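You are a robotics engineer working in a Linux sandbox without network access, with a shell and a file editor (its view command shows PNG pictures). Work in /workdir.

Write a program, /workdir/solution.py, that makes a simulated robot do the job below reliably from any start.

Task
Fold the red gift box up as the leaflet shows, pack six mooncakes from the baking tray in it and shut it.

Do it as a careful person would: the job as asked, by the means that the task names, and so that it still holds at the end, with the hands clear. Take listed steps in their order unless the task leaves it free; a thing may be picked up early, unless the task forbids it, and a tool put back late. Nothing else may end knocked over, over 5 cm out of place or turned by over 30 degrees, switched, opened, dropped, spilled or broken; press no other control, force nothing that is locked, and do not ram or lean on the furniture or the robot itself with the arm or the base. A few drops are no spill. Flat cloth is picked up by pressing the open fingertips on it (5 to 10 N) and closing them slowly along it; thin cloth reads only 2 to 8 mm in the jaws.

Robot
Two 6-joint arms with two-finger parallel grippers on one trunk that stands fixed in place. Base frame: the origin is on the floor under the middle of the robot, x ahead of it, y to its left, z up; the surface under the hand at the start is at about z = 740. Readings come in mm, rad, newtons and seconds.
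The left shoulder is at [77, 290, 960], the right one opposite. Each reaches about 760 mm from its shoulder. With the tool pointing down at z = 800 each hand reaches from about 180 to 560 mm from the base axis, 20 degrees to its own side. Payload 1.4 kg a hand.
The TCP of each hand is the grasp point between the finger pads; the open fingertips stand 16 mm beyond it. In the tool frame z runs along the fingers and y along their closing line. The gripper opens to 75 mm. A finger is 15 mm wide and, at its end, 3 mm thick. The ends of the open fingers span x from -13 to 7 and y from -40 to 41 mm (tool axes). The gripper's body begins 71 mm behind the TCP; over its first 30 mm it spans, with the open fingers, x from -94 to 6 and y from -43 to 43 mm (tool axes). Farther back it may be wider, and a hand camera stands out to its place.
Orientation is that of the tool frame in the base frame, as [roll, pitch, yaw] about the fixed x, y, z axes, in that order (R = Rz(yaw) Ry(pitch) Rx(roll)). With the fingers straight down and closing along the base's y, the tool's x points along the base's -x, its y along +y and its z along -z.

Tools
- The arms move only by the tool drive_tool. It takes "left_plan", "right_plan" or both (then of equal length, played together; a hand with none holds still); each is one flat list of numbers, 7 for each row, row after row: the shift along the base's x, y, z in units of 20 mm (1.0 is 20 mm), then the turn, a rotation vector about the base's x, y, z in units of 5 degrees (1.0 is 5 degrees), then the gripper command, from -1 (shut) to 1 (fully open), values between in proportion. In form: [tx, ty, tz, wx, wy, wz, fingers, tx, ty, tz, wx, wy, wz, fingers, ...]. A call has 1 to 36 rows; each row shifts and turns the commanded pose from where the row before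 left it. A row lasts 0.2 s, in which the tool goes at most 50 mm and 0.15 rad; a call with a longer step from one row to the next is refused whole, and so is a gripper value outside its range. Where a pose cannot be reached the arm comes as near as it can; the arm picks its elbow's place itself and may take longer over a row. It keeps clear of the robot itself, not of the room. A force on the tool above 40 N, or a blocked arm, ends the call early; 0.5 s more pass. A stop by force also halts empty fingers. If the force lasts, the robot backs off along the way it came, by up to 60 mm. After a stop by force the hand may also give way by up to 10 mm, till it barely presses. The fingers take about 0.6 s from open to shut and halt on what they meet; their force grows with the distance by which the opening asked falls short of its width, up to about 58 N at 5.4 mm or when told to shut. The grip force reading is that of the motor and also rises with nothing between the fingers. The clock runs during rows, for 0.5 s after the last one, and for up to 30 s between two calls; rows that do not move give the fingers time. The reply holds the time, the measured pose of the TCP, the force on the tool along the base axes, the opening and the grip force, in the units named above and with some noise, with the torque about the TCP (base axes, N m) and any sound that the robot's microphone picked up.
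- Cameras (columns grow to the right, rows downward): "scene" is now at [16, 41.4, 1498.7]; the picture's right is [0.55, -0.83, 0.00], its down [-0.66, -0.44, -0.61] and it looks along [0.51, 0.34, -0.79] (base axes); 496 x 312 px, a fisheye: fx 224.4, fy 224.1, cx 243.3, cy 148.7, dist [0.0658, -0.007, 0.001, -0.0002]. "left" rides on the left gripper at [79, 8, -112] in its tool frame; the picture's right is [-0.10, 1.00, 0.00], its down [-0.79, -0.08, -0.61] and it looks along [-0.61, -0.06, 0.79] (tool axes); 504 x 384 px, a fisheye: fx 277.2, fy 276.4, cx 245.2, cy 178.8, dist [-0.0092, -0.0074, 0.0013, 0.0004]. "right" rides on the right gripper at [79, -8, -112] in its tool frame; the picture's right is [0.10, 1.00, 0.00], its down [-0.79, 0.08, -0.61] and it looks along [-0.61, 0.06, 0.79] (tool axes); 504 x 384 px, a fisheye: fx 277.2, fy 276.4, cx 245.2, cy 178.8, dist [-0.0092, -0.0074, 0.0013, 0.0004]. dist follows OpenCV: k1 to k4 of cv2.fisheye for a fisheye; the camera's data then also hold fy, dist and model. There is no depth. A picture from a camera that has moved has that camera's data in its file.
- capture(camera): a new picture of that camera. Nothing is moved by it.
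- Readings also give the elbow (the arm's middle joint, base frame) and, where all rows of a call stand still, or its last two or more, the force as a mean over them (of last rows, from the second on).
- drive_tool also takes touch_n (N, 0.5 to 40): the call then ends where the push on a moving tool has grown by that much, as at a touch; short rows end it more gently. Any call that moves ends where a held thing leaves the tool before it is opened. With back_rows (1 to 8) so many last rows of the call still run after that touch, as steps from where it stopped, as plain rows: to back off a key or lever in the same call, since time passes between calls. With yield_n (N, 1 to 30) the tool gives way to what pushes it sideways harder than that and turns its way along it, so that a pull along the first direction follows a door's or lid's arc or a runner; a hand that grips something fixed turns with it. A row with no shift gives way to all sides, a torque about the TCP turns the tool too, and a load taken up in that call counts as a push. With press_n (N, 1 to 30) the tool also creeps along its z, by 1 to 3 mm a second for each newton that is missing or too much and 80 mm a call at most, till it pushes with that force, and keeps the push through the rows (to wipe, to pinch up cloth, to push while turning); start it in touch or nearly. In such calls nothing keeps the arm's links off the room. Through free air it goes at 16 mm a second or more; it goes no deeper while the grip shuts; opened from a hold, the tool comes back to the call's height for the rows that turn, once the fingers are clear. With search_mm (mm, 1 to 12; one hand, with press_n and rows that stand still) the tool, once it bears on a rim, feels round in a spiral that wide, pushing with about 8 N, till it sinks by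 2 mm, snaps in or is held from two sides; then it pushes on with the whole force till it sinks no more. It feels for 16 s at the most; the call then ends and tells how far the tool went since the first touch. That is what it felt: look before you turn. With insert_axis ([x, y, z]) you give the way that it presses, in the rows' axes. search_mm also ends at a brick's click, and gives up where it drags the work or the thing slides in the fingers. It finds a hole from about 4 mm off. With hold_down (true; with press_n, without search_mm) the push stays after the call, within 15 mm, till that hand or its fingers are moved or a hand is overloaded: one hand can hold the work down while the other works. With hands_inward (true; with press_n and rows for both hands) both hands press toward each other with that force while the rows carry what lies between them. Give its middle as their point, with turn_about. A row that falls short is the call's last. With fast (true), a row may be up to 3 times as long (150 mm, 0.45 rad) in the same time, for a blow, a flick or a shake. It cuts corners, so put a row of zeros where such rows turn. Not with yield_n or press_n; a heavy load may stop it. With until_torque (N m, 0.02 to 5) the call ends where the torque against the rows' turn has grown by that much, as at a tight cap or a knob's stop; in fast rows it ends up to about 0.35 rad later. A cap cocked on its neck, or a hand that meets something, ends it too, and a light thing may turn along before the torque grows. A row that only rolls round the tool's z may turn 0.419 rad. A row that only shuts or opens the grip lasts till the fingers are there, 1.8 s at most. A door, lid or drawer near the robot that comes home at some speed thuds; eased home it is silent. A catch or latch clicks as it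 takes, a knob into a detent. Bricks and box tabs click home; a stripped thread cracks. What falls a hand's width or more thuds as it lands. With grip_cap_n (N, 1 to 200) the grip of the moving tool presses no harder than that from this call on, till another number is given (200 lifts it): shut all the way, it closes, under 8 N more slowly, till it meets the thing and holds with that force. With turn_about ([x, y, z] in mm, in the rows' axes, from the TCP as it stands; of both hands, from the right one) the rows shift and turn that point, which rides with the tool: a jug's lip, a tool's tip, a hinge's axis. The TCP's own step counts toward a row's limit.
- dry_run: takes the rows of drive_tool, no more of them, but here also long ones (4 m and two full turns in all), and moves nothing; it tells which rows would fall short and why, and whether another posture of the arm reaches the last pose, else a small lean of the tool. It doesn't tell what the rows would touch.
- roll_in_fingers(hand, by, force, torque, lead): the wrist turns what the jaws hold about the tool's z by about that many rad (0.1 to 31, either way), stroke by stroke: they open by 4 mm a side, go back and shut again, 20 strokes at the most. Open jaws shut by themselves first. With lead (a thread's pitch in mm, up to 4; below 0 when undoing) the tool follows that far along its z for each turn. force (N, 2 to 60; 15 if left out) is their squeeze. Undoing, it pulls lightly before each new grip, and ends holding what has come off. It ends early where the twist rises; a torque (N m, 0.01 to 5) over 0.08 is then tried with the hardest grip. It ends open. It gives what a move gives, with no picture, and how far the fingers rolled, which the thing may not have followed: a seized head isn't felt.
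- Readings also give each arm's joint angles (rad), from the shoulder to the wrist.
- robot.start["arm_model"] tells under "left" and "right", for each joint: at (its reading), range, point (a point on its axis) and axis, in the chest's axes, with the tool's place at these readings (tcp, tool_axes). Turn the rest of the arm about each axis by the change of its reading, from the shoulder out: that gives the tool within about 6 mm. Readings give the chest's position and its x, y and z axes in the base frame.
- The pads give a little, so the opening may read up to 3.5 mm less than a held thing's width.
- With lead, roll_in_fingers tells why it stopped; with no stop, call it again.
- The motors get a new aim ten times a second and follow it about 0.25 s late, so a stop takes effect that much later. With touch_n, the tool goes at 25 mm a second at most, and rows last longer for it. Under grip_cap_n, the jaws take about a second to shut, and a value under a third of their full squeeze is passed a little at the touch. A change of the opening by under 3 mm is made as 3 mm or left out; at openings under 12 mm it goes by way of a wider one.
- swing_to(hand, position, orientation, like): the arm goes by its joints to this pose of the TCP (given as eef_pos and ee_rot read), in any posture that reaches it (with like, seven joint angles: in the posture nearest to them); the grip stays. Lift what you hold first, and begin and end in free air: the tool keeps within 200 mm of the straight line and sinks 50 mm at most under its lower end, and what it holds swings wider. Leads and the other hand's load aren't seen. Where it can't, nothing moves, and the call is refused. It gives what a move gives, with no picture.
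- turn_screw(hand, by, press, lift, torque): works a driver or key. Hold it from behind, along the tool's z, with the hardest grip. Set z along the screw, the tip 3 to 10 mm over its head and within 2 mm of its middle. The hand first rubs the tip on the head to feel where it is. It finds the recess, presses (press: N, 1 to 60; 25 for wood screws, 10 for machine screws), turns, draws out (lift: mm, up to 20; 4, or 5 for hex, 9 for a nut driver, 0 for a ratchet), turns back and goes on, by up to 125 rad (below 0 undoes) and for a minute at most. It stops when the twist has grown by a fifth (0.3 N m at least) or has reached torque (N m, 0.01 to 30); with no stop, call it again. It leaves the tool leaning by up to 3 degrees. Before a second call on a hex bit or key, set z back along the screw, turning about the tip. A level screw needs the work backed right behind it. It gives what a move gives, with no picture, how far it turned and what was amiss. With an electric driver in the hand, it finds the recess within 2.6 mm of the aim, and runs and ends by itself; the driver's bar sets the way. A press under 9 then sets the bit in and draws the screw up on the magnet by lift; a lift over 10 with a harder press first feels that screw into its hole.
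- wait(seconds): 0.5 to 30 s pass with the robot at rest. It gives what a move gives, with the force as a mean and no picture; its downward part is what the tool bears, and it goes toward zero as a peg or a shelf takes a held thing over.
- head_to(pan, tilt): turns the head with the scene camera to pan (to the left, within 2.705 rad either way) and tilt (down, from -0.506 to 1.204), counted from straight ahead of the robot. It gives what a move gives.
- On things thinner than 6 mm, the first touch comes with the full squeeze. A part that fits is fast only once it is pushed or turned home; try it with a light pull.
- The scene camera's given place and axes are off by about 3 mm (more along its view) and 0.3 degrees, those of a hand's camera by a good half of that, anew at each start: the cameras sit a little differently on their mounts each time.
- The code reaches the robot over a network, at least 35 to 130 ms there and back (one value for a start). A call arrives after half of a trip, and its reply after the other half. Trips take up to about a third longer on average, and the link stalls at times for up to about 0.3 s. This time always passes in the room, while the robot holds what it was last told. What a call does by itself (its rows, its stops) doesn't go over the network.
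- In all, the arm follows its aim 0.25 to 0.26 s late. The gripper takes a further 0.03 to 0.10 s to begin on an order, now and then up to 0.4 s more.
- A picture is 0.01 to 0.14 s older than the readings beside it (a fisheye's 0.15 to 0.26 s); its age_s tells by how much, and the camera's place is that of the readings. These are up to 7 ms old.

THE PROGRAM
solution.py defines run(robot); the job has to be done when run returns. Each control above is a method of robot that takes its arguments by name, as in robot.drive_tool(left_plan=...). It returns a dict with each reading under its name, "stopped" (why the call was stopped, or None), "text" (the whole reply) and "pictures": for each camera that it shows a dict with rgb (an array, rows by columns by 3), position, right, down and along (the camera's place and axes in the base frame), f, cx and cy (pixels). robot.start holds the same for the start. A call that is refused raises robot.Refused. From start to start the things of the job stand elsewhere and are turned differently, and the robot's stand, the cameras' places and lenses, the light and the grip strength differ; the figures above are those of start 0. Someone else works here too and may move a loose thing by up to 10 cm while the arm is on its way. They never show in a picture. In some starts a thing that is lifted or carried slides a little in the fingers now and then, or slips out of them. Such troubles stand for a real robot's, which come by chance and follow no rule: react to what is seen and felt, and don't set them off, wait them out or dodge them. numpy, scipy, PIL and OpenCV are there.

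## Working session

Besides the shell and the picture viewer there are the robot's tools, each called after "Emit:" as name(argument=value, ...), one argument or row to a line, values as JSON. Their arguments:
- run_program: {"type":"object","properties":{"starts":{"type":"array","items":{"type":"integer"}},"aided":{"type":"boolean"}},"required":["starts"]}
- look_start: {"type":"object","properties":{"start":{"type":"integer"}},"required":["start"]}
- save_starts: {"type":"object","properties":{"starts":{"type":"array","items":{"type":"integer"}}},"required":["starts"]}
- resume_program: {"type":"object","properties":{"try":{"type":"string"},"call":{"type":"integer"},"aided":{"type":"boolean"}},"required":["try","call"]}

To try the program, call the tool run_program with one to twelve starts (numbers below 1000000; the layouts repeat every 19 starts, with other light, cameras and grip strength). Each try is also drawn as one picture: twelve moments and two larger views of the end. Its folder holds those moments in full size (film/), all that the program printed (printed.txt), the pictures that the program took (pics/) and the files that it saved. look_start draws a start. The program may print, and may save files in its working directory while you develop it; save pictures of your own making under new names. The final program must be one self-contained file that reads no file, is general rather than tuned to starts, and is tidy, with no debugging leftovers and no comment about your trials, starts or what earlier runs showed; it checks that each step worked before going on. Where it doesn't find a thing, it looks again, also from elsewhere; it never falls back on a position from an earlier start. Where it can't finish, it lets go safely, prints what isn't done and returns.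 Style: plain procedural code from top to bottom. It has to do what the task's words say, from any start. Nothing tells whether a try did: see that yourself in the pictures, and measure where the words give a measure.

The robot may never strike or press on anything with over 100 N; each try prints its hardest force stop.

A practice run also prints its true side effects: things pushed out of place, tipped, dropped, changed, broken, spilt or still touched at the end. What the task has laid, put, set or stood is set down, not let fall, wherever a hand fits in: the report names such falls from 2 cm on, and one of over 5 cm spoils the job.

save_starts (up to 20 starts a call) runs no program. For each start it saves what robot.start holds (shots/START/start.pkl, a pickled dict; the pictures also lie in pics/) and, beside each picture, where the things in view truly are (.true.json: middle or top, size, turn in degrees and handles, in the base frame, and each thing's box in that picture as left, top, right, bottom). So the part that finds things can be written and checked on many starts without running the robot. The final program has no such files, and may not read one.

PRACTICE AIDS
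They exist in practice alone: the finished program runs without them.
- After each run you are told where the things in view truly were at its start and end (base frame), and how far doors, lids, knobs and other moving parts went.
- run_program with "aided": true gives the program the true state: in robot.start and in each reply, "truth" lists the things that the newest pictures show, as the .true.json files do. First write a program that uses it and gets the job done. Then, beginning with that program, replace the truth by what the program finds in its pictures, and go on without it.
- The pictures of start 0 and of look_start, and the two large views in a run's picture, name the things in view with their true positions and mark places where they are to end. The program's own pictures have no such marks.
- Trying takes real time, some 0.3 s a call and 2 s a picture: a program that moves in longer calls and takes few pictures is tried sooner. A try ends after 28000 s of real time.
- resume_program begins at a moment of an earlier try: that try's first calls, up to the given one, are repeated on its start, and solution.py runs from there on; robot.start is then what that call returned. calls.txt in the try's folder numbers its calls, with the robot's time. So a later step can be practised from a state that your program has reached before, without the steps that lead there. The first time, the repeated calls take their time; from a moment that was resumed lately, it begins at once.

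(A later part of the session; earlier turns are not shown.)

```bash
cd /workdir/src; wc -l *.py; cat p1_base.py p2_belief.py
```

```text
   65 dev.py
  234 p1_base.py
  106 p2_belief.py
  134 p3_move.py
  304 p4_vision.py
  250 p5_plan.py
  348 p6_strokes.py
  131 p7_steps.py
   29 x1.py
   20 x10.py
   30 x11.py
   14 x2.py
   23 x3.py
   11 x4.py
   27 x5.py
   14 x6.py
   23 x7.py
   16 x8.py
    4 x9.py
   71 xc.py
 1854 total
"""Fold the red gift box, pack six mooncakes from the tray in it and shut it.

Lengths are in mm.  The box frame has its origin on the table under the middle of the box's
floor, u (x) toward the lid, v (y) to the left and z up.  Poses are 4 x 4 matrices.
"""
from functools import partial
from itertools import repeat
from types import SimpleNamespace

import cv2
import numpy as np
from scipy.ndimage import gaussian_filter, map_coordinates
from scipy.spatial.distance import cdist
from scipy.spatial.transform import Rotation

HANDS = ("left", "right")
TABLE = 740.0
X, Y, Z = np.eye(3)


class Failed(Exception):
    """A step did not work out and cannot be repaired."""


# ---------------------------------------------------------------- geometry

def unit(v):
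    v = np.asarray(v, float)
    return v / (np.linalg.norm(v, axis=-1, keepdims=True) + 1e-12)


def turn(axis, degrees):
    """Rotation matrix about a unit axis."""
    x, y, z = axis
    k = np.array([[0, -z, y], [z, 0, -x], [-y, x, 0]])
    a = np.radians(degrees)
    return np.eye(3) + np.sin(a) * k + (1 - np.cos(a)) * k @ k


def from_rotvec(w):
    """Rotation matrix of a rotation vector given in degrees."""
    return turn(unit(w), np.linalg.norm(w))


def to_rotvec(rot):
    """Rotation vector of a matrix, in degrees."""
    s = np.array([rot[2, 1] - rot[1, 2], rot[0, 2] - rot[2, 0], rot[1, 0] - rot[0, 1]]) / 2
    c = (np.trace(rot) - 1) / 2
    if c < -0.9:
        return Rotation.from_matrix(rot).as_rotvec(degrees=True)
    return unit(s) * np.degrees(np.arctan2(np.linalg.norm(s), c))


def pose(rot=np.eye(3), place=(0, 0, 0)):
    t = np.eye(4)
    t[:3, :3], t[:3, 3] = rot, place
    return t


def inverse(t):
    return pose(t[:3, :3].T, -t[:3, :3].T @ t[:3, 3])


def carry(t, points):
    return np.asarray(points, float) @ t[:3, :3].T + t[:3, 3]


def about(point, axis, degrees):
    """The motion that turns about the line through a point."""
    rot = turn(axis, degrees)
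    return pose(rot, point - rot @ point)


def shifted(t, by):
    return pose(t[:3, :3], t[:3, 3] + by)


def nudged(t, step):
    """Shift a pose by step[:3] and turn it about its own origin by step[3:]."""
    return pose(from_rotvec(step[3:]) @ t[:3, :3], t[:3, 3] + step[:3])


def difference(a, b):
    """The step that nudges pose b into pose a."""
    return np.r_[a[:3, 3] - b[:3, 3], to_rotvec(a[:3, :3] @ b[:3, :3].T)]


# ---------------------------------------------------------------- the arms

JOINTS = [0, 1, 3, 4, 5, 6]
TIP = 16.0
DOWN = np.diag([-1.0, 1.0, -1.0])
SHOULDER, UPPER_ARM, FOREARM, CRANK, WRIST, HAND, HAND_SIDE = 20.0, 264.0, 245.0, 60.0, 74.0, 166.3, 44.0


def arm_from(hand, model, chest):
    """An arm with all its joints at zero: a point and the axis of each joint, and the tool's pose."""
    s = 1 if hand == "left" else -1
    base = np.array([*model["point"][0][:2], model["point"][1][2]]) + chest
    links = [0 * X, SHOULDER * X, UPPER_ARM * Z, FOREARM * Z - CRANK * X, WRIST * Z, 0 * X]
    points = base + np.cumsum(links, 0)
    return SimpleNamespace(side=s, base=base, range=np.degrees(model["range"])[JOINTS], points=points,
                           axes=np.array([-s * Z, Y, Y, Y, -s * X, Y]),
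                           tool=pose(turn(X, 90 * s), points[5] + (HAND_SIDE, -s * HAND, 0)))


def chain(arm, q):
    """Tool pose, and a point and the axis of each joint, at joint angles q (degrees)."""
    rot, shift = np.eye(3), np.zeros(3)
    points, axes = np.empty((6, 3)), np.empty((6, 3))
    for i in range(6):
        points[i], axes[i] = rot @ arm.points[i] + shift, rot @ arm.axes[i]
        rot = rot @ turn(arm.axes[i], q[i])
        shift = points[i] - rot @ arm.points[i]
    return pose(rot, shift) @ arm.tool, points, axes


def joints_for(arm, tool):
    """Joint angles for a tool pose or an array of them.  They may lie outside the joints' ranges."""
    x, z = tool[..., :3, 0], tool[..., :3, 2]
    wrist = tool[..., :3, 3] - HAND * z - HAND_SIDE * x - arm.base
    out = unit(wrist * (1, 1, 0))
    pitch = np.arctan2((z * out).sum(-1), z[..., 2]) % (2 * np.pi)
    swing = np.arccos(np.clip(-arm.side * (z * np.cross(Z, out)).sum(-1), -1, 1))
    up = np.cos(pitch)[..., None] * out - np.sin(pitch)[..., None] * Z
    roll = np.arctan2(-arm.side * (np.cross(up, x) * z).sum(-1), (up * x).sum(-1))
    ahead, high = (wrist * out).sum(-1) - SHOULDER - WRIST * np.sin(pitch), wrist[..., 2] - WRIST * np.cos(pitch)
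    fore = np.hypot(FOREARM, CRANK)
    c = (ahead ** 2 + high ** 2 - UPPER_ARM ** 2 - fore ** 2) / (2 * UPPER_ARM * fore)
    bend = np.arccos(np.clip(c, -1, 1)) - np.maximum(c - 1, 0)
    shoulder = np.arctan2(ahead, high) - np.arctan2(fore * np.sin(bend), UPPER_ARM + fore * np.cos(bend))
    elbow = bend + np.arctan2(CRANK, FOREARM)
    pan = -arm.side * np.arctan2(out[..., 1], out[..., 0])
    return np.degrees(np.stack([pan, shoulder, elbow, pitch - shoulder - elbow, swing, roll], -1))


def slack(arm, q):
    """By how many degrees the joints stay off their stops, and the elbow off a stretched arm."""
    low = np.maximum(arm.range[:, 0], (-180, -180, 25, -180, 10, -180))
    high = np.minimum(arm.range[:, 1], (180, 180, 180, 180, 170, 180))
    return np.minimum(q - low, high - q).min(-1)


def weight_on_joints(tool, points, axes):
    """Rough torque of the arm's own weight about each joint, N m."""
    centres = [(points[1] + points[2]) / 2, (points[2] + points[3]) / 2, points[4], (points[5] + tool[:3, 3]) / 2]
    torque = np.zeros(6)
    for centre, mass, last in zip(centres, (1.4, 1.0, 0.8, 0.8), (2, 3, 4, 6)):
        arm = centre - points[:last]
        torque[:last] -= 9.81e-3 * mass * (axes[:last, 0] * arm[:, 1] - axes[:last, 1] * arm[:, 0])
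    return torque


# What an arm's readings hide: joint offsets, sag, play, an offset of the tool, an offset of the
# whole arm, the seat of the camera, and a remainder that changes from pose to pose.
OFFSET, SAG, PLAY, TOOL, STAND, SEAT, REST = (slice(6 * i, 6 * i + 6) for i in range(7))
ARM_SPREAD = np.r_[1.2, 1, 1.5, 2, 1.2, 2,  0, 0.06, 0.12, 0.5, 0.5, 0.5,  [0.08] * 6,  3, 3, 4, 0.3, 0.3, 0.8,
                   3, 3, 3, 0.3, 0.5, 0.3,  1.5, 1.5, 1.5, 0.2, 0.2, 0.2,  0.7, 0.7, 0.5, 0.12, 0.12, 0.12]
ARM_USUAL = np.zeros(42)
ARM_USUAL[SAG] = 0, 0.06, 0.05, 0.5, 0.6, 0.6


def true_tool(arm, q, read, sense, hidden):
    """Where the tool really is when it reads so, its joints having last turned in this sense."""
    tool, points, axes = chain(arm, q)
    bent = chain(arm, q + hidden[OFFSET] + hidden[SAG] * weight_on_joints(tool, points, axes) + hidden[PLAY] * sense)[0]
    real = nudged(read, difference(bent, tool)) @ nudged(np.eye(4), hidden[TOOL])
    middle = np.array([350, 130, TABLE])
    real = shifted(nudged(np.eye(4), hidden[STAND]) @ shifted(real, -middle), middle)
    return nudged(real, hidden[REST])


def gripper_parts(gap):
    """Convex pieces of the gripper in the tool frame: two fingers in two pieces each, body, wrist, camera."""
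    def slab(x0, x1, y0, y1, z):
        return [(x, y, z) for x in (x0, x1) for y in (y0, y1)]
    parts = []
    for s in (1, -1):
        y = s * gap / 2
        knuckle = slab(-28, 6, y, y + s * 7, -13)
        parts.append(slab(-6, 6, y, y + s * 2, TIP) + knuckle)
        parts.append(knuckle + slab(-62, 6, y, y + s * 22, -50) + slab(-94, 6, y, y + s * 23, -70))
    parts.append(slab(-94, 6, -43, 43, -62) + slab(-94, 6, -43, 43, -95))
    parts.append(slab(-78, -10, -34, 34, -95) + slab(-78, -10, -34, 34, -200))
    parts.append(slab(64, 98, -22, 22, -100) + slab(64, 98, -22, 22, -135) + slab(-15, -10, -6, 6, -130))
    return [np.array(p, float) for p in parts]


# ---------------------------------------------------------------- the box

CARD = 3.0


def both_ways(half):
    return half + [(u, -v) for u, v in half[::-1]]


def blank_panels():
    """Each panel of the flat blank: its parent, a point and the axis of its crease, its outline."""
    panels = {
        "floor": (None, (0, 0), Y, both_ways([(-76.5, 101.5), (76.5, 101.5)])),
        "front": ("floor", (-76.5, 0), Y, both_ways([(-125.5, 103), (-76.5, 103)])),
        "top": ("front", (-125.5, 0), Y, both_ways([(-132.4, 99), (-125.5, 99)])),
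        "inner": ("top", (-132.4, 0), Y, both_ways([(-179, 38.5), (-182, 39.5), (-182, 71), (-179, 73), (-179, 96.3), (-132.4, 99)])),
        "back": ("floor", (76.5, 0), -Y, both_ways([(76.5, 102), (125.7, 102)])),
        "lid": ("back", (125.7, 0), -Y, both_ways([(125.7, 97), (270, 97)])),
        "flap": ("lid", (270, 0), -Y, both_ways([(270, 91.8), (311, 81)])),
    }
    for name, s in (("left", 1), ("right", -1)):
        sided = {
            "side": ("floor", (0, 101.5), s * X, [(-73.3, 101.5), (-73.3, 151.2), (73.3, 151.2), (73.3, 101.5)]),
            "front ear": (name + " side", (-73.3, 127), Y, [(-73.3, 105), (-132.3, 105), (-132.3, 139.5), (-110, 149.2), (-73.3, 149.2)]),
            "back ear": (name + " side", (73.3, 127), -Y, [(73.3, 105), (73.3, 149.2), (108, 149.2), (130.4, 139.5), (130.4, 105)]),
            "wing": ("lid", (198, 97), s * X, [(132.5, 97), (133.5, 102), (139.4, 110.7), (147.5, 120.2), (162, 130.4),
                                               (178.7, 138.6), (247.4, 138.6), (263.5, 97)]),
        }
        for part, (parent, (u, v), axis, outline) in sided.items():
            panels[f"{name} {part}"] = (parent, (u, s * v), axis, [(a, s * b) for a, b in outline][::s])
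    return {name: SimpleNamespace(parent=parent, pivot=np.array([*pivot, CARD / 2]), axis=axis, outline=np.array(outline, float))
            for name, (parent, pivot, axis, outline) in panels.items()}


PANELS = blank_panels()
CREASES = list(PANELS)[1:]


def panel_poses(angles):
    """For each panel, the motion from the flat blank to its place, with creases bent by these angles."""
    poses = {"floor": np.eye(4)}
    for name in CREASES:
        p = PANELS[name]
        poses[name] = poses[p.parent] @ about(p.pivot, p.axis, angles.get(name, 0.0))
    return poses


# ---------------------------------------------------------------- what the program knows

# One Gaussian belief holds the box's pose, its creases, the seat of the head's camera and what
# each arm's readings hide.  Every picture refines it.
BOX, BENDS, HEAD = slice(0, 6), slice(6, 20), slice(20, 26)
ARMS = {"left": slice(26, 68), "right": slice(68, 110)}
SHAPE = ["x", "y", "z", "roll", "pitch", "yaw", *CREASES]
S = SimpleNamespace()
FLEX = 0.09


def begin(robot):
    S.robot, S.now = robot, robot.start
    S.arm = {h: arm_from(h, robot.start["arm_model"][h], np.array(robot.start["chest position"])) for h in HANDS}
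    S.aim = {h: read_pose(h) for h in HANDS}
    S.gap = {h: S.now[h + "_finger_gap"] for h in HANDS}
    S.sense = {h: np.zeros(6) for h in HANDS}
    S.goal = {h: None for h in HANDS}
    S.blocks, S.things = {}, {}
    S.mean = np.r_[350, 150, TABLE, np.zeros(23), ARM_USUAL, ARM_USUAL]
    S.cov = np.diag(np.r_[100, 100, 0.05, 0.01, 0.01, 45, [0.3] * 14, 2.5, 2.5, 4, 0.3, 0.3, 0.3, ARM_SPREAD, ARM_SPREAD] ** 2)


def read_pose(hand):
    return pose(Rotation.from_euler("xyz", S.now[hand + "_ee_rot"]).as_matrix(), S.now[hand + "_eef_pos"])


def read_joints(hand):
    return joints_for(S.arm[hand], read_pose(hand))


def tool_pose(hand):
    """The true pose of the tool.  Under load the links flex by a share of what the joints give."""
    arm, q = S.arm[hand], read_joints(hand)
    strain = joints_for(arm, S.aim[hand]) - q
    strain -= np.clip(strain, -1, 1)
    flexed = nudged(read_pose(hand), difference(chain(arm, q - FLEX * strain)[0], chain(arm, q)[0]))
    return true_tool(arm, q, flexed, S.sense[hand], S.mean[ARMS[hand]])


def box_pose(values=None):
    x, y, z, roll, pitch, yaw = S.mean[BOX] if values is None else values
    return pose(turn(Z, yaw) @ from_rotvec([roll, pitch, 0]), (x, y, z))


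def bends():
    return dict(zip(CREASES, S.mean[BENDS]))


def forget(index, value, spread):
    """Replace one entry of the belief by a fresh guess."""
    S.cov[index, :] = S.cov[:, index] = 0
    S.mean[index], S.cov[index, index] = value, spread ** 2


def expect(name, value, spread):
    forget(SHAPE.index(name), value, spread)


def shape_with(changes):
    """The box's pose and creases as believed, but for these changes."""
    return np.array([changes.get(name, value) for name, value in zip(SHAPE, S.mean)])


def box_may_have_moved(by):
    for index, spread in ((0, by), (1, by), (5, by / 2.5)):
        S.cov[index, index] += spread ** 2


def take_reply(reply):
    """Note new readings.  The pose-dependent remainder of an arm's error fades as the arm moves."""
    before = {h: read_joints(h) for h in HANDS}
    S.now = reply
    for h in HANDS:
        moved = read_joints(h) - before[h]
        S.sense[h] = np.clip(S.sense[h] + moved / 0.3, -1, 1)
        keep = np.exp(-np.linalg.norm(moved) / 40)
        rest = np.arange(110)[ARMS[h]][REST]
        S.mean[rest] *= keep
        S.cov[rest, :] *= keep
        S.cov[:, rest] *= keep
        S.cov[rest, rest] += (1 - keep ** 2) * ARM_SPREAD[REST] ** 2



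def learn(error, spread):
    """Update the belief by one measurement: error() tells how far the belief is off it."""
    mean, now = S.mean, error()
    slope = np.zeros(len(mean))
    for i, step in enumerate(0.05 * np.eye(len(mean))):
        S.mean = mean + step
        slope[i] = (error() - now) / 0.05
    gain = S.cov @ slope / (slope @ S.cov @ slope + spread ** 2)
    S.mean, S.cov = mean - gain * now, S.cov - np.outer(gain, slope @ S.cov)


def fingertips(hand):
    """The true corners of both fingers' ends."""
    half = S.now[hand + "_finger_gap"] / 2
    return carry(tool_pose(hand), [(x, s * y, TIP) for x in (-6, 6) for s in (1, -1) for y in (half, half + 2)])


def rests_on(hand, level):
    """Learn from a hand whose lowest fingertip bears on something this high above the table."""
    learn(lambda: fingertips(hand)[:, 2].min() - TABLE - level, 0.8)
```

```bash
cd /workdir/src; cat p3_move.py p5_plan.py
```

```text
# ---------------------------------------------------------------- moving

LAG = np.array([0.22, 0.72, 0.55, 0.6, 0.58, 0.45])      # degrees that friction holds each joint back
GIVE = np.array([0.72, 0.72, 0.72, 5.7, 5.7, 5.7])      # degrees that each joint yields per N m


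def step_to(tool, gap=None, push=(0, 0, 0), speed=110, angles=None, then=None, cost=0, guessed=False, held=0):
    """A waypoint: true tool pose, opening, force to press with there (N), speed on the way (mm/s), the creases that
    have changed by then, a function of the hand to call on arrival, how ill the pose suits its purpose, and whether
    the force is only a guess at what it takes to get there."""
    return SimpleNamespace(tool=tool, gap=gap, push=np.array(push, float), speed=speed, angles=angles or {}, then=then,
                           cost=cost, guessed=guessed, width=max(gap or 0, held))


def joints_to_reach(hand, tool):
    """The joint readings at which the tool truly has this pose."""
    arm, hidden = S.arm[hand], S.mean[ARMS[hand]]
    q = joints_for(arm, tool)
    for _ in range(2):
        read = chain(arm, q)[0]
        q = joints_for(arm, nudged(tool, difference(read, true_tool(arm, q, read, S.sense[hand], hidden))))
    return q


def aim_for(hand, q, sense, push):
    """The pose to command so that the soft arm comes to rest at q, pressing with this force."""
    arm = S.arm[hand]
    tool, points, axes = chain(arm, q)
    torque = np.cross(axes, carry(tool, TIP * Z) - points) @ push / 1000
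    return within_range(arm, q + LAG * sense + (1 + FLEX) * GIVE * torque)


def within_range(arm, q):
    return chain(arm, np.clip(q, np.maximum(arm.range[:, 0] + 1.2, (-180, -180, 17, -180, -180, -180)), arm.range[:, 1] - 1.2))[0]


def rows_through(hand, waypoints, counts):
    """Commanded poses and openings, one for each row, along the waypoints."""
    last = S.goal[hand] or step_to(tool_pose(hand))
    q, sense, gap, rows = read_joints(hand), S.sense[hand].copy(), S.gap[hand], []
    for point, count in zip(waypoints, counts):
        step, gap_end = difference(point.tool, last.tool), gap if point.gap is None else point.gap
        for t in np.arange(1, count + 1) / count:
            before, q = q, joints_to_reach(hand, nudged(last.tool, t * step))
            if slack(S.arm[hand], q) < -6:
                raise Failed(f"the {hand} hand cannot reach {np.round(point.tool[:3, 3])} {q}")
            sense = np.clip(sense + (q - before) / 0.15, -1, 1)
            rows.append((aim_for(hand, q, sense, last.push + t * (point.push - last.push)), gap + t * (gap_end - gap)))
        last, gap = point, gap_end
    return rows


def send(rows, **options):
    """Play rows of commanded poses and openings, given for one hand or both."""
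    steps = {}
    for hand, sequence in rows.items():
        poses = [S.aim[hand]] + [aim for aim, _ in sequence]
        steps[hand] = [difference(b, a) for a, b in zip(poses, poses[1:])]
    plans = {hand: [] for hand in rows}
    for i in range(len(next(iter(rows.values())))):
        pieces = int(max(max(np.linalg.norm(s[i][:3]) / 48, np.linalg.norm(s[i][3:]) / 8.3) for s in steps.values())) + 1
        for hand in rows:
            opening = np.clip(rows[hand][i][1] / 37.5 - 1, -1, 1)
            plans[hand] += [[*(steps[hand][i][:3] / 20 / pieces), *(steps[hand][i][3:] / 5 / pieces), opening]] * pieces
    for first in range(0, len(next(iter(plans.values()))), 36):
        reply = S.robot.drive_tool(**{h + "_plan": np.ravel(p[first:first + 36]).tolist() for h, p in plans.items()}, **options)
        take_reply(reply)
        if reply["stopped"] or "out of reach" in reply["text"]:
            for hand in HANDS if reply["stopped"] else rows:
                S.aim[hand], S.goal[hand] = read_pose(hand), None
            trace("drive", reply, rows)
            return False
        if first + 36 < len(next(iter(plans.values()))): S.calls += 1
    for hand, sequence in rows.items():
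        S.aim[hand], S.gap[hand] = sequence[-1]
    trace("drive", reply, rows)
    return True


def move(paths, **options):
    """Take one hand or both through their waypoints, in step with each other."""
    counts = []
    for i in range(len(next(iter(paths.values())))):
        need = 1
        for hand, path in paths.items():
            last = path[i - 1] if i else S.goal[hand] or step_to(tool_pose(hand))
            step = difference(path[i].tool, last.tool)
            gap = next((p.gap for p in path[:i][::-1] if p.gap is not None), S.gap[hand])
            squeeze = 0 if path[i].gap is None else abs(path[i].gap - gap)
            far = max(np.linalg.norm(step[:3]), 3.2 * np.linalg.norm(step[3:]), squeeze, 2 * np.linalg.norm(path[i].push - last.push))
            need = max(need, int(np.ceil(far / (0.2 * path[i].speed))))
        counts.append(need)
    rows = {hand: rows_through(hand, path, counts) for hand, path in paths.items()}
    for hand, path in paths.items():
        S.goal[hand] = path[-1]
    return send(rows, **options)


def allowed(hand, path):
    """Ask the robot whether it would play a path, with the other arm where it is."""
    aims = [S.aim[hand]] + [aim for aim, _ in rows_through(hand, path, [1] * len(path))][:36]
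    rows = [[*(difference(b, a) / (20, 20, 20, 5, 5, 5)), -1] for a, b in zip(aims, aims[1:])]
    text = S.robot.dry_run(**{hand + "_plan": np.ravel(rows).tolist()})["text"]
    S.calls += 1
    if "fall short" in text: log('DRY', text[:200])
    return "fall short" not in text


def go(hand, *waypoints, **options):
    return move({hand: list(waypoints)}, **options)


def settle(hand, tolerance=1.0, tries=4):
    """In free air: creep joint by joint until the tool is where it was sent."""
    arm, goal = S.arm[hand], S.goal[hand]
    for _ in range(tries):
        if np.linalg.norm(carry(tool_pose(hand), TIP * Z) - carry(goal.tool, TIP * Z)) < tolerance:
            return
        q = read_joints(hand)
        aimed = joints_for(arm, S.aim[hand])
        error = joints_to_reach(hand, goal.tool) - q
        lead = aimed - q
        against = np.maximum(0.7 * LAG - lead * np.sign(error), 0)
        ahead = aimed + np.where(np.abs(error) > 0.06, error + against * np.sign(error), 0)
        send({hand: [(within_range(arm, ahead), S.gap[hand])] * 2})



def anchor(hand):
    """In free air: make the arm's aim known again after a call was cut short."""
    take_reply(S.robot.swing_to(hand=hand, position=list(S.now[hand + "_eef_pos"]), orientation=list(S.now[hand + "_ee_rot"]),
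                                like=list(S.now[hand + "_joint angles"])))
    S.aim[hand], S.goal[hand] = read_pose(hand), None

# ---------------------------------------------------------------- planning

def hand_spheres():
    """The shut gripper as spheres in the tool frame: centre, radius, and the finger (1, -1, 0) each belongs to."""
    spheres = []
    for z, count in ((15, 2), (9, 2), (2, 3), (-5, 3), (-13, 3), (-23, 4), (-35, 4), (-50, 4)):
        r = np.interp(z, (-50, -13, 15), (11, 3.5, 1))
        for x in np.linspace(np.interp(z, (-50, -13, 15), (-62, -28, -6)) + r, 6 - r, count):
            spheres += [(x, s * r, z, r, s) for s in (1, -1)]
    spheres += [(x, y, -78, 17, 0) for x in (-79, -56, -32, -9) for y in (-28, 0, 28)]
    spheres += [(x, y, z, 5, 0) for x in (-90, 2) for y in (-39, 39) for z in (-67, -90)]
    spheres += [(-44, 0, -125, 38, 0), (81, 0, -117, 28, 0), (45, 0, -122, 14, 0), (15, 0, -127, 12, 0)]
    spheres = np.array(spheres, float)
    return spheres[:, :3], spheres[:, 3], spheres[:, 4]


HAND_CENTRES, HAND_RADII, FINGER = hand_spheres()
RADII = np.r_[HAND_RADII, 38, 37, 35, 42, [47.0] * 12]
FINGER_ENDS = 34
ROOM_WANTED, ROOM_NEEDED = 14.0, 2.0


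def block(place, size, cylinder=False):
    """An obstacle: the inverse of its middle's pose, half its size, and whether it is round."""
    return inverse(place), np.array(size) / 2, cylinder


BODY = [block(pose(place=(29, 0, 850)), (300, 900, 24)), block(pose(place=(0, 0, 1000)), (200, 160, 1400))]
PANEL_BLOCKS = [(pose(place=(*(p.outline.min(0) + p.outline.max(0)) / 2, CARD / 2)), (*np.ptp(p.outline, axis=0), CARD))
                for p in PANELS.values()]


def box_blocks(angles):
    """The panels as obstacles, with these creases changed from what is believed."""
    key = tuple(np.round(shape_with(angles), 1))
    if key not in S.blocks:
        S.blocks[key] = [block(place @ middle, size) for place, (middle, size) in zip(placed_panels(key[:6], key[6:]), PANEL_BLOCKS)]
    return S.blocks[key]


def arm_spheres(hand, tools, gaps):
    """For each tool pose, the centres of the spheres that make up gripper and arm; the upper arm's come last."""
    arm = S.arm[hand]
    q = np.radians(joints_for(arm, tools))[:, :, None]
    local = HAND_CENTRES + np.multiply.outer(np.broadcast_to(gaps, len(tools)), FINGER / 2)[..., None] * Y
    gripper = local @ tools[:, :3, :3].transpose(0, 2, 1) + tools[:, None, :3, 3]
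    out = np.cos(q[:, 0]) * X - arm.side * np.sin(q[:, 0]) * Y
    pitch = q[:, 1:4].sum(1)
    wrist = tools[:, :3, 3] - HAND * tools[:, :3, 2] - HAND_SIDE * tools[:, :3, 0]
    cuff = wrist - WRIST * (np.sin(pitch) * out + np.cos(pitch) * Z)
    shoulder = arm.base + SHOULDER * out
    elbow = shoulder + UPPER_ARM * (np.sin(q[:, 1]) * out + np.cos(q[:, 1]) * Z)
    crank = elbow + CRANK * (np.sin(q[:, 1] + q[:, 2]) * Z - np.cos(q[:, 1] + q[:, 2]) * out)
    outward = np.sin(pitch) * Z - np.cos(pitch) * out
    motor = [wrist + 69 * outward, 0.3 * wrist + 0.7 * cuff + 37 * outward]
    links = [motor, np.linspace(wrist, cuff, 3)[:2], np.linspace(cuff, crank, 6), np.linspace(elbow, shoulder, 6)]
    return np.concatenate([gripper, np.concatenate(links).transpose(1, 0, 2)], 1)


def distances(centres, blocks):
    """From each sphere of an arm to each obstacle."""
    places, halves, cylinders = (np.array(a) for a in zip(*blocks))
    local = (centres @ places[:, :3, :3].reshape(-1, 3).T).reshape(*centres.shape[:-1], len(blocks), 3) + places[:, :3, 3]
    local[..., cylinders, :2] = np.linalg.norm(local[..., cylinders, :2], axis=-1, keepdims=True) * (1, 0)
    return np.linalg.norm(np.maximum(np.abs(local) - halves, 0), axis=-1) - RADII[:, None]


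def apart(first, second, radii=(RADII, RADII)):
    """The least distance between two sets of spheres, for each pose."""
    square = (first ** 2).sum(-1)[..., None] + (second ** 2).sum(-1)[..., None, :] - 2 * first @ np.swapaxes(second, -1, -2)
    return (np.sqrt(np.maximum(square, 0)) - radii[0][:, None] - radii[1]).min((-2, -1))


def room_from_robot(centres):
    """How far an arm stays from the robot's body, and its gripper from its own upper arm."""
    count = len(HAND_RADII)
    return np.minimum(distances(centres, BODY)[:, :-3].min((1, 2)), apart(centres[:, :count], centres[:, -6:], (HAND_RADII, RADII[-6:])))


def room_from_things(centres, angles, touched):
    """How far an arm stays from the table and all on it.  The fingers' ends are free to touch the named things."""
    names = ["table", *PANELS, *S.things]
    blocks = [block(pose(place=(0, 0, TABLE - 500)), (4000, 4000, 1000)), *box_blocks(angles), *S.things.values()]
    gaps = distances(centres, blocks)
    near = [name in touched for name in names]
    gaps[..., :FINGER_ENDS, near] = np.inf
    gaps[..., :np.count_nonzero(FINGER), near] += 8
    return gaps.min((1, 2))


def arm_now(hand):
    """An arm's spheres where it is, and where it is told to be."""
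    return [arm_spheres(hand, tool[None], S.now[hand + "_finger_gap"]) for tool in (tool_pose(hand), S.aim[hand])]


def review(hand, path, touched):
    """Rate a path: its penalty for tight spots, and the arm's spheres along it, as they are and as they are aimed."""
    arm = S.arm[hand]
    q = joints_for(arm, np.array([p.tool for p in path]))
    spare = slack(arm, q).min()
    if spare < 5 or np.abs(np.diff(q, axis=0)).max() > 60:
        return None
    room, real = np.inf, []
    for last, point in zip(path[:1] + path, path):
        step = difference(point.tool, last.tool)
        shares = np.linspace(1, 0, int(np.linalg.norm(step * (1, 1, 1, 2, 2, 2)) / 16) + 1, endpoint=False)
        real.append(arm_spheres(hand, np.array([nudged(last.tool, t * step) for t in shares]), point.width))
        room = min(room, room_from_things(real[-1][:None if point.angles == last.angles else 1], point.angles, touched).min())
        if room < ROOM_NEEDED:
            return None
    real = np.concatenate(real)
    aims = np.array([aim_for(hand, joints, 0, p.push) for joints, p in zip(q, path)])
    aimed = arm_spheres(hand, aims, [p.width for p in path])
    spare = min(spare, slack(arm, joints_for(arm, aims)).min() + 3.5)
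    room = min(room, room_from_robot(real).min() - 5, room_from_robot(aimed).min() - 8)
    if spare < 5 or room < ROOM_NEEDED:
        return None
    return SimpleNamespace(penalty=1.5 * max(ROOM_WANTED - room, 0) + max(14 - spare, 0), spheres=(real, aimed), path=path)


def crowding(first, second):
    """The penalty for two arms coming close, each given as it is and as it is aimed."""
    room = min(apart(a, b).min() for a, b in zip(first, second))
    return np.inf if room < 8 else max(25 - room, 0)


def other(hand):
    return HANDS[1 - HANDS.index(hand)]


def choose(choices, touched, holds=None):
    """The best of the choices (cost, function that gives a path), for either hand.  With holds, choices of the same
    kind for the other hand, also the best hold that leaves room for it.  Returns cost, hand, stroke and hold."""
    S.blocks, best, held = {}, (np.inf, None, None, None), {}
    holds = holds and sorted(holds, key=lambda choice: choice[0])
    resting = {hand: [arm_spheres(hand, RESTS[hand][None], 75)] * 2 for hand in HANDS}
    for cost, stroke in sorted(choices, key=lambda choice: choice[0]):
        if cost >= best[0] - 4:
            break
        path = stroke()
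        for hand in HANDS:
            work = review(hand, path, touched)
            if work and not holds:
                best = min(best, (cost + work.penalty + crowding(work.spheres, resting[other(hand)]), hand, stroke, None), key=lambda b: b[0])
            for i, (hold_cost, hold) in enumerate(holds if work and holds else ()):
                total = cost + work.penalty + hold_cost
                if total >= best[0] - 2:
                    break
                if (hand, i) not in held:
                    held[hand, i] = review(other(hand), hold(), HELD)
                if held[hand, i] and total + held[hand, i].penalty < best[0]:
                    pressing = [spheres[-1:] for spheres in held[hand, i].spheres]
                    total += held[hand, i].penalty + crowding(work.spheres, pressing)
                    if total < best[0] and all(room_from_things(pressing[0], p.angles, HELD) > 4 for p in path):
                        best = (total, hand, stroke, hold)
    return best


LEANS = [(0, 0)] + [(lean, way) for lean in (10, 20, 30, 40, 50) for way in np.arange(0, 360, 600 / lean)]
ROTATIONS = np.array([turn(turn(Z, way)[0], lean) @ turn(Z, spin) @ DOWN for lean, way in LEANS for spin in range(0, 360, 20)])
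TURNS = np.degrees(np.arccos(np.clip((np.einsum("aij,bij->ab", ROTATIONS, ROTATIONS) - 1) / 2, -1, 1)))
JOINT_WEIGHTS = np.array([1, 1, 1, 0.5, 0.5, 0.4])


def fitting(hand, point, touched):
    """Of a waypoint's many orientations, those that a hand can take: their index, own cost, cost of tightness,
    the gripper's middle and the weighted joint angles."""
    q = joints_for(S.arm[hand], point.tool)
    spare, own = slack(S.arm[hand], q), point.cost + (1 + point.tool[:, 2, 2]) * 25
    index = np.flatnonzero((spare > 7) & (own < 45))
    centres = arm_spheres(hand, point.tool[index], point.width)
    room = np.minimum(room_from_things(centres, point.angles, touched), room_from_robot(centres) - 12)
    tight = np.maximum(ROOM_WANTED - room, 0) ** 2 / 2 + np.maximum(16 - spare[index], 0) ** 2 / 3
    facts = index, own[index], tight, centres[:, :len(HAND_RADII)].mean(1), q[index] * JOINT_WEIGHTS
    return [fact[room > ROOM_NEEDED + 1] for fact in facts]


def steered(stroke, touched):
    """Choices for a stroke that may take another orientation at each waypoint: for either hand the cheapest sequence
    of orientations, found by dynamic programming, and such as keep the hand more to its own side."""
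    points, choices = stroke(repeat(ROTATIONS)), []
    for hand in HANDS:
        side, stages = S.arm[hand].side * Y, [fitting(hand, point, touched) for point in points]
        for aside in (0 * X, side, side + X, side - X) if all(len(stage[0]) for stage in stages) else ():
            total, trail, last, joints = np.zeros(len(stages[0][0])), [], stages[0][0], stages[0][4]
            for index, own, tight, middle, q in stages:
                ways = total[:, None] + np.where(TURNS[np.ix_(last, index)] < 27, (cdist(joints, q) / 5) ** 2, np.inf)
                total, last, joints = ways.min(0) + own + tight - 0.5 * middle @ aside, index, q
                trail.append(ways.argmin(0))
            pick, rots, cost = total.argmin(), [], 0
            for (index, own, *_), back in zip(stages[::-1], trail[::-1]):
                rots, cost, pick = [ROTATIONS[index[pick]]] + rots, cost + own[pick] / len(stages), back[pick]
            if np.isfinite(total.min()):
                choices.append((cost, partial(stroke, rots)))
    return choices


def route(hand, tool, gap):
    """Waypoints through free air from where the hand is to a pose: straight by the joints, or by a detour."""
    arm, neighbour = S.arm[hand], arm_now(other(hand))
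    start, end = joints_for(arm, tool_pose(hand)), joints_for(arm, tool)

    def room(q):
        centres = arm_spheres(hand, np.array([chain(arm, joints)[0] for joints in q]), max(gap, S.gap[hand]))
        return np.min([room_from_things(centres, {}, ()), room_from_robot(centres), *(apart(centres, n) - 5 for n in neighbour)])
    needed = min(25, room([start, end]) - 3)
    chance = np.random.default_rng(0)
    for spread in np.linspace(0, 40, 300):
        vias = np.linspace(start, end, 4) + spread * np.outer((0, 1, 1, 0), chance.normal(size=6) - 0.6 * np.eye(6)[1])
        q = np.vstack([np.linspace(a, b, int(np.abs((b - a) * JOINT_WEIGHTS).max() / 3) + 2)[1:] for a, b in zip(vias, vias[1:])])
        if slack(arm, q).min() > min(3, slack(arm, start) - 1) and room(q) > needed:
            return [step_to(chain(arm, joints)[0], gap, speed=220) for joints in q[::-1][::3][::-1]]
    raise Failed(f"the {hand} hand finds no free way")


def travel(hand, tool, gap):
    if not go(hand, *route(hand, tool, gap), step_to(tool, gap), grip_cap_n=200):
        raise Failed(f"the {hand} hand was stopped on its way")


def press_to(hand, point, fix):
    """Go to a waypoint whose force is only a guess.  The force and the aim are corrected, in fix, until the fingertip
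    neither lags nor strays."""
    way = unit(point.push)
    for _ in range(3):
        if not go(hand, step_to(shifted(point.tool, fix.offset), point.gap, fix.gain * point.push, point.speed, point.angles)):
            return False
        pushing, idle = (carry(aim_for(hand, read_joints(hand), 0, share * fix.gain * point.push), TIP * Z) for share in (1, 0))
        error = carry(tool_pose(hand), TIP * Z) - carry(point.tool, TIP * Z)
        ahead, astray = error @ way, error - (error @ way) * way
        fix.gain = np.clip(fix.gain * np.clip(1 - 0.8 * ahead / max((pushing - idle) @ way, 6), 0.7, 1.35), 0.4, 1.8)
        fix.offset = np.clip(fix.offset - (fix.offset @ way) * way - 0.6 * astray, -9, 9)
        log('   gain', round(fix.gain, 2), fix.offset)
        if ahead > -4.5 and np.linalg.norm(astray) < 7:
            break
    return True


def follow(hand, path):
    """Run along a path and do what its waypoints ask for on arrival.  Tells whether all of it was done."""
    fix, batch = SimpleNamespace(gain=0.85, offset=np.zeros(3)), []
    for point, after in zip(path, path[1:] + [None]):
        batch.append(point)
        if point.then or point.guessed or not after or after.guessed or getattr(S, 'stepwise', 0) and len(path) > 5:
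            arrived = press_to(hand, point, fix) if point.guessed else go(hand, *batch)
            if not arrived or (point.then and point.then(hand) is False):
                return False
            batch = []
    return True
```

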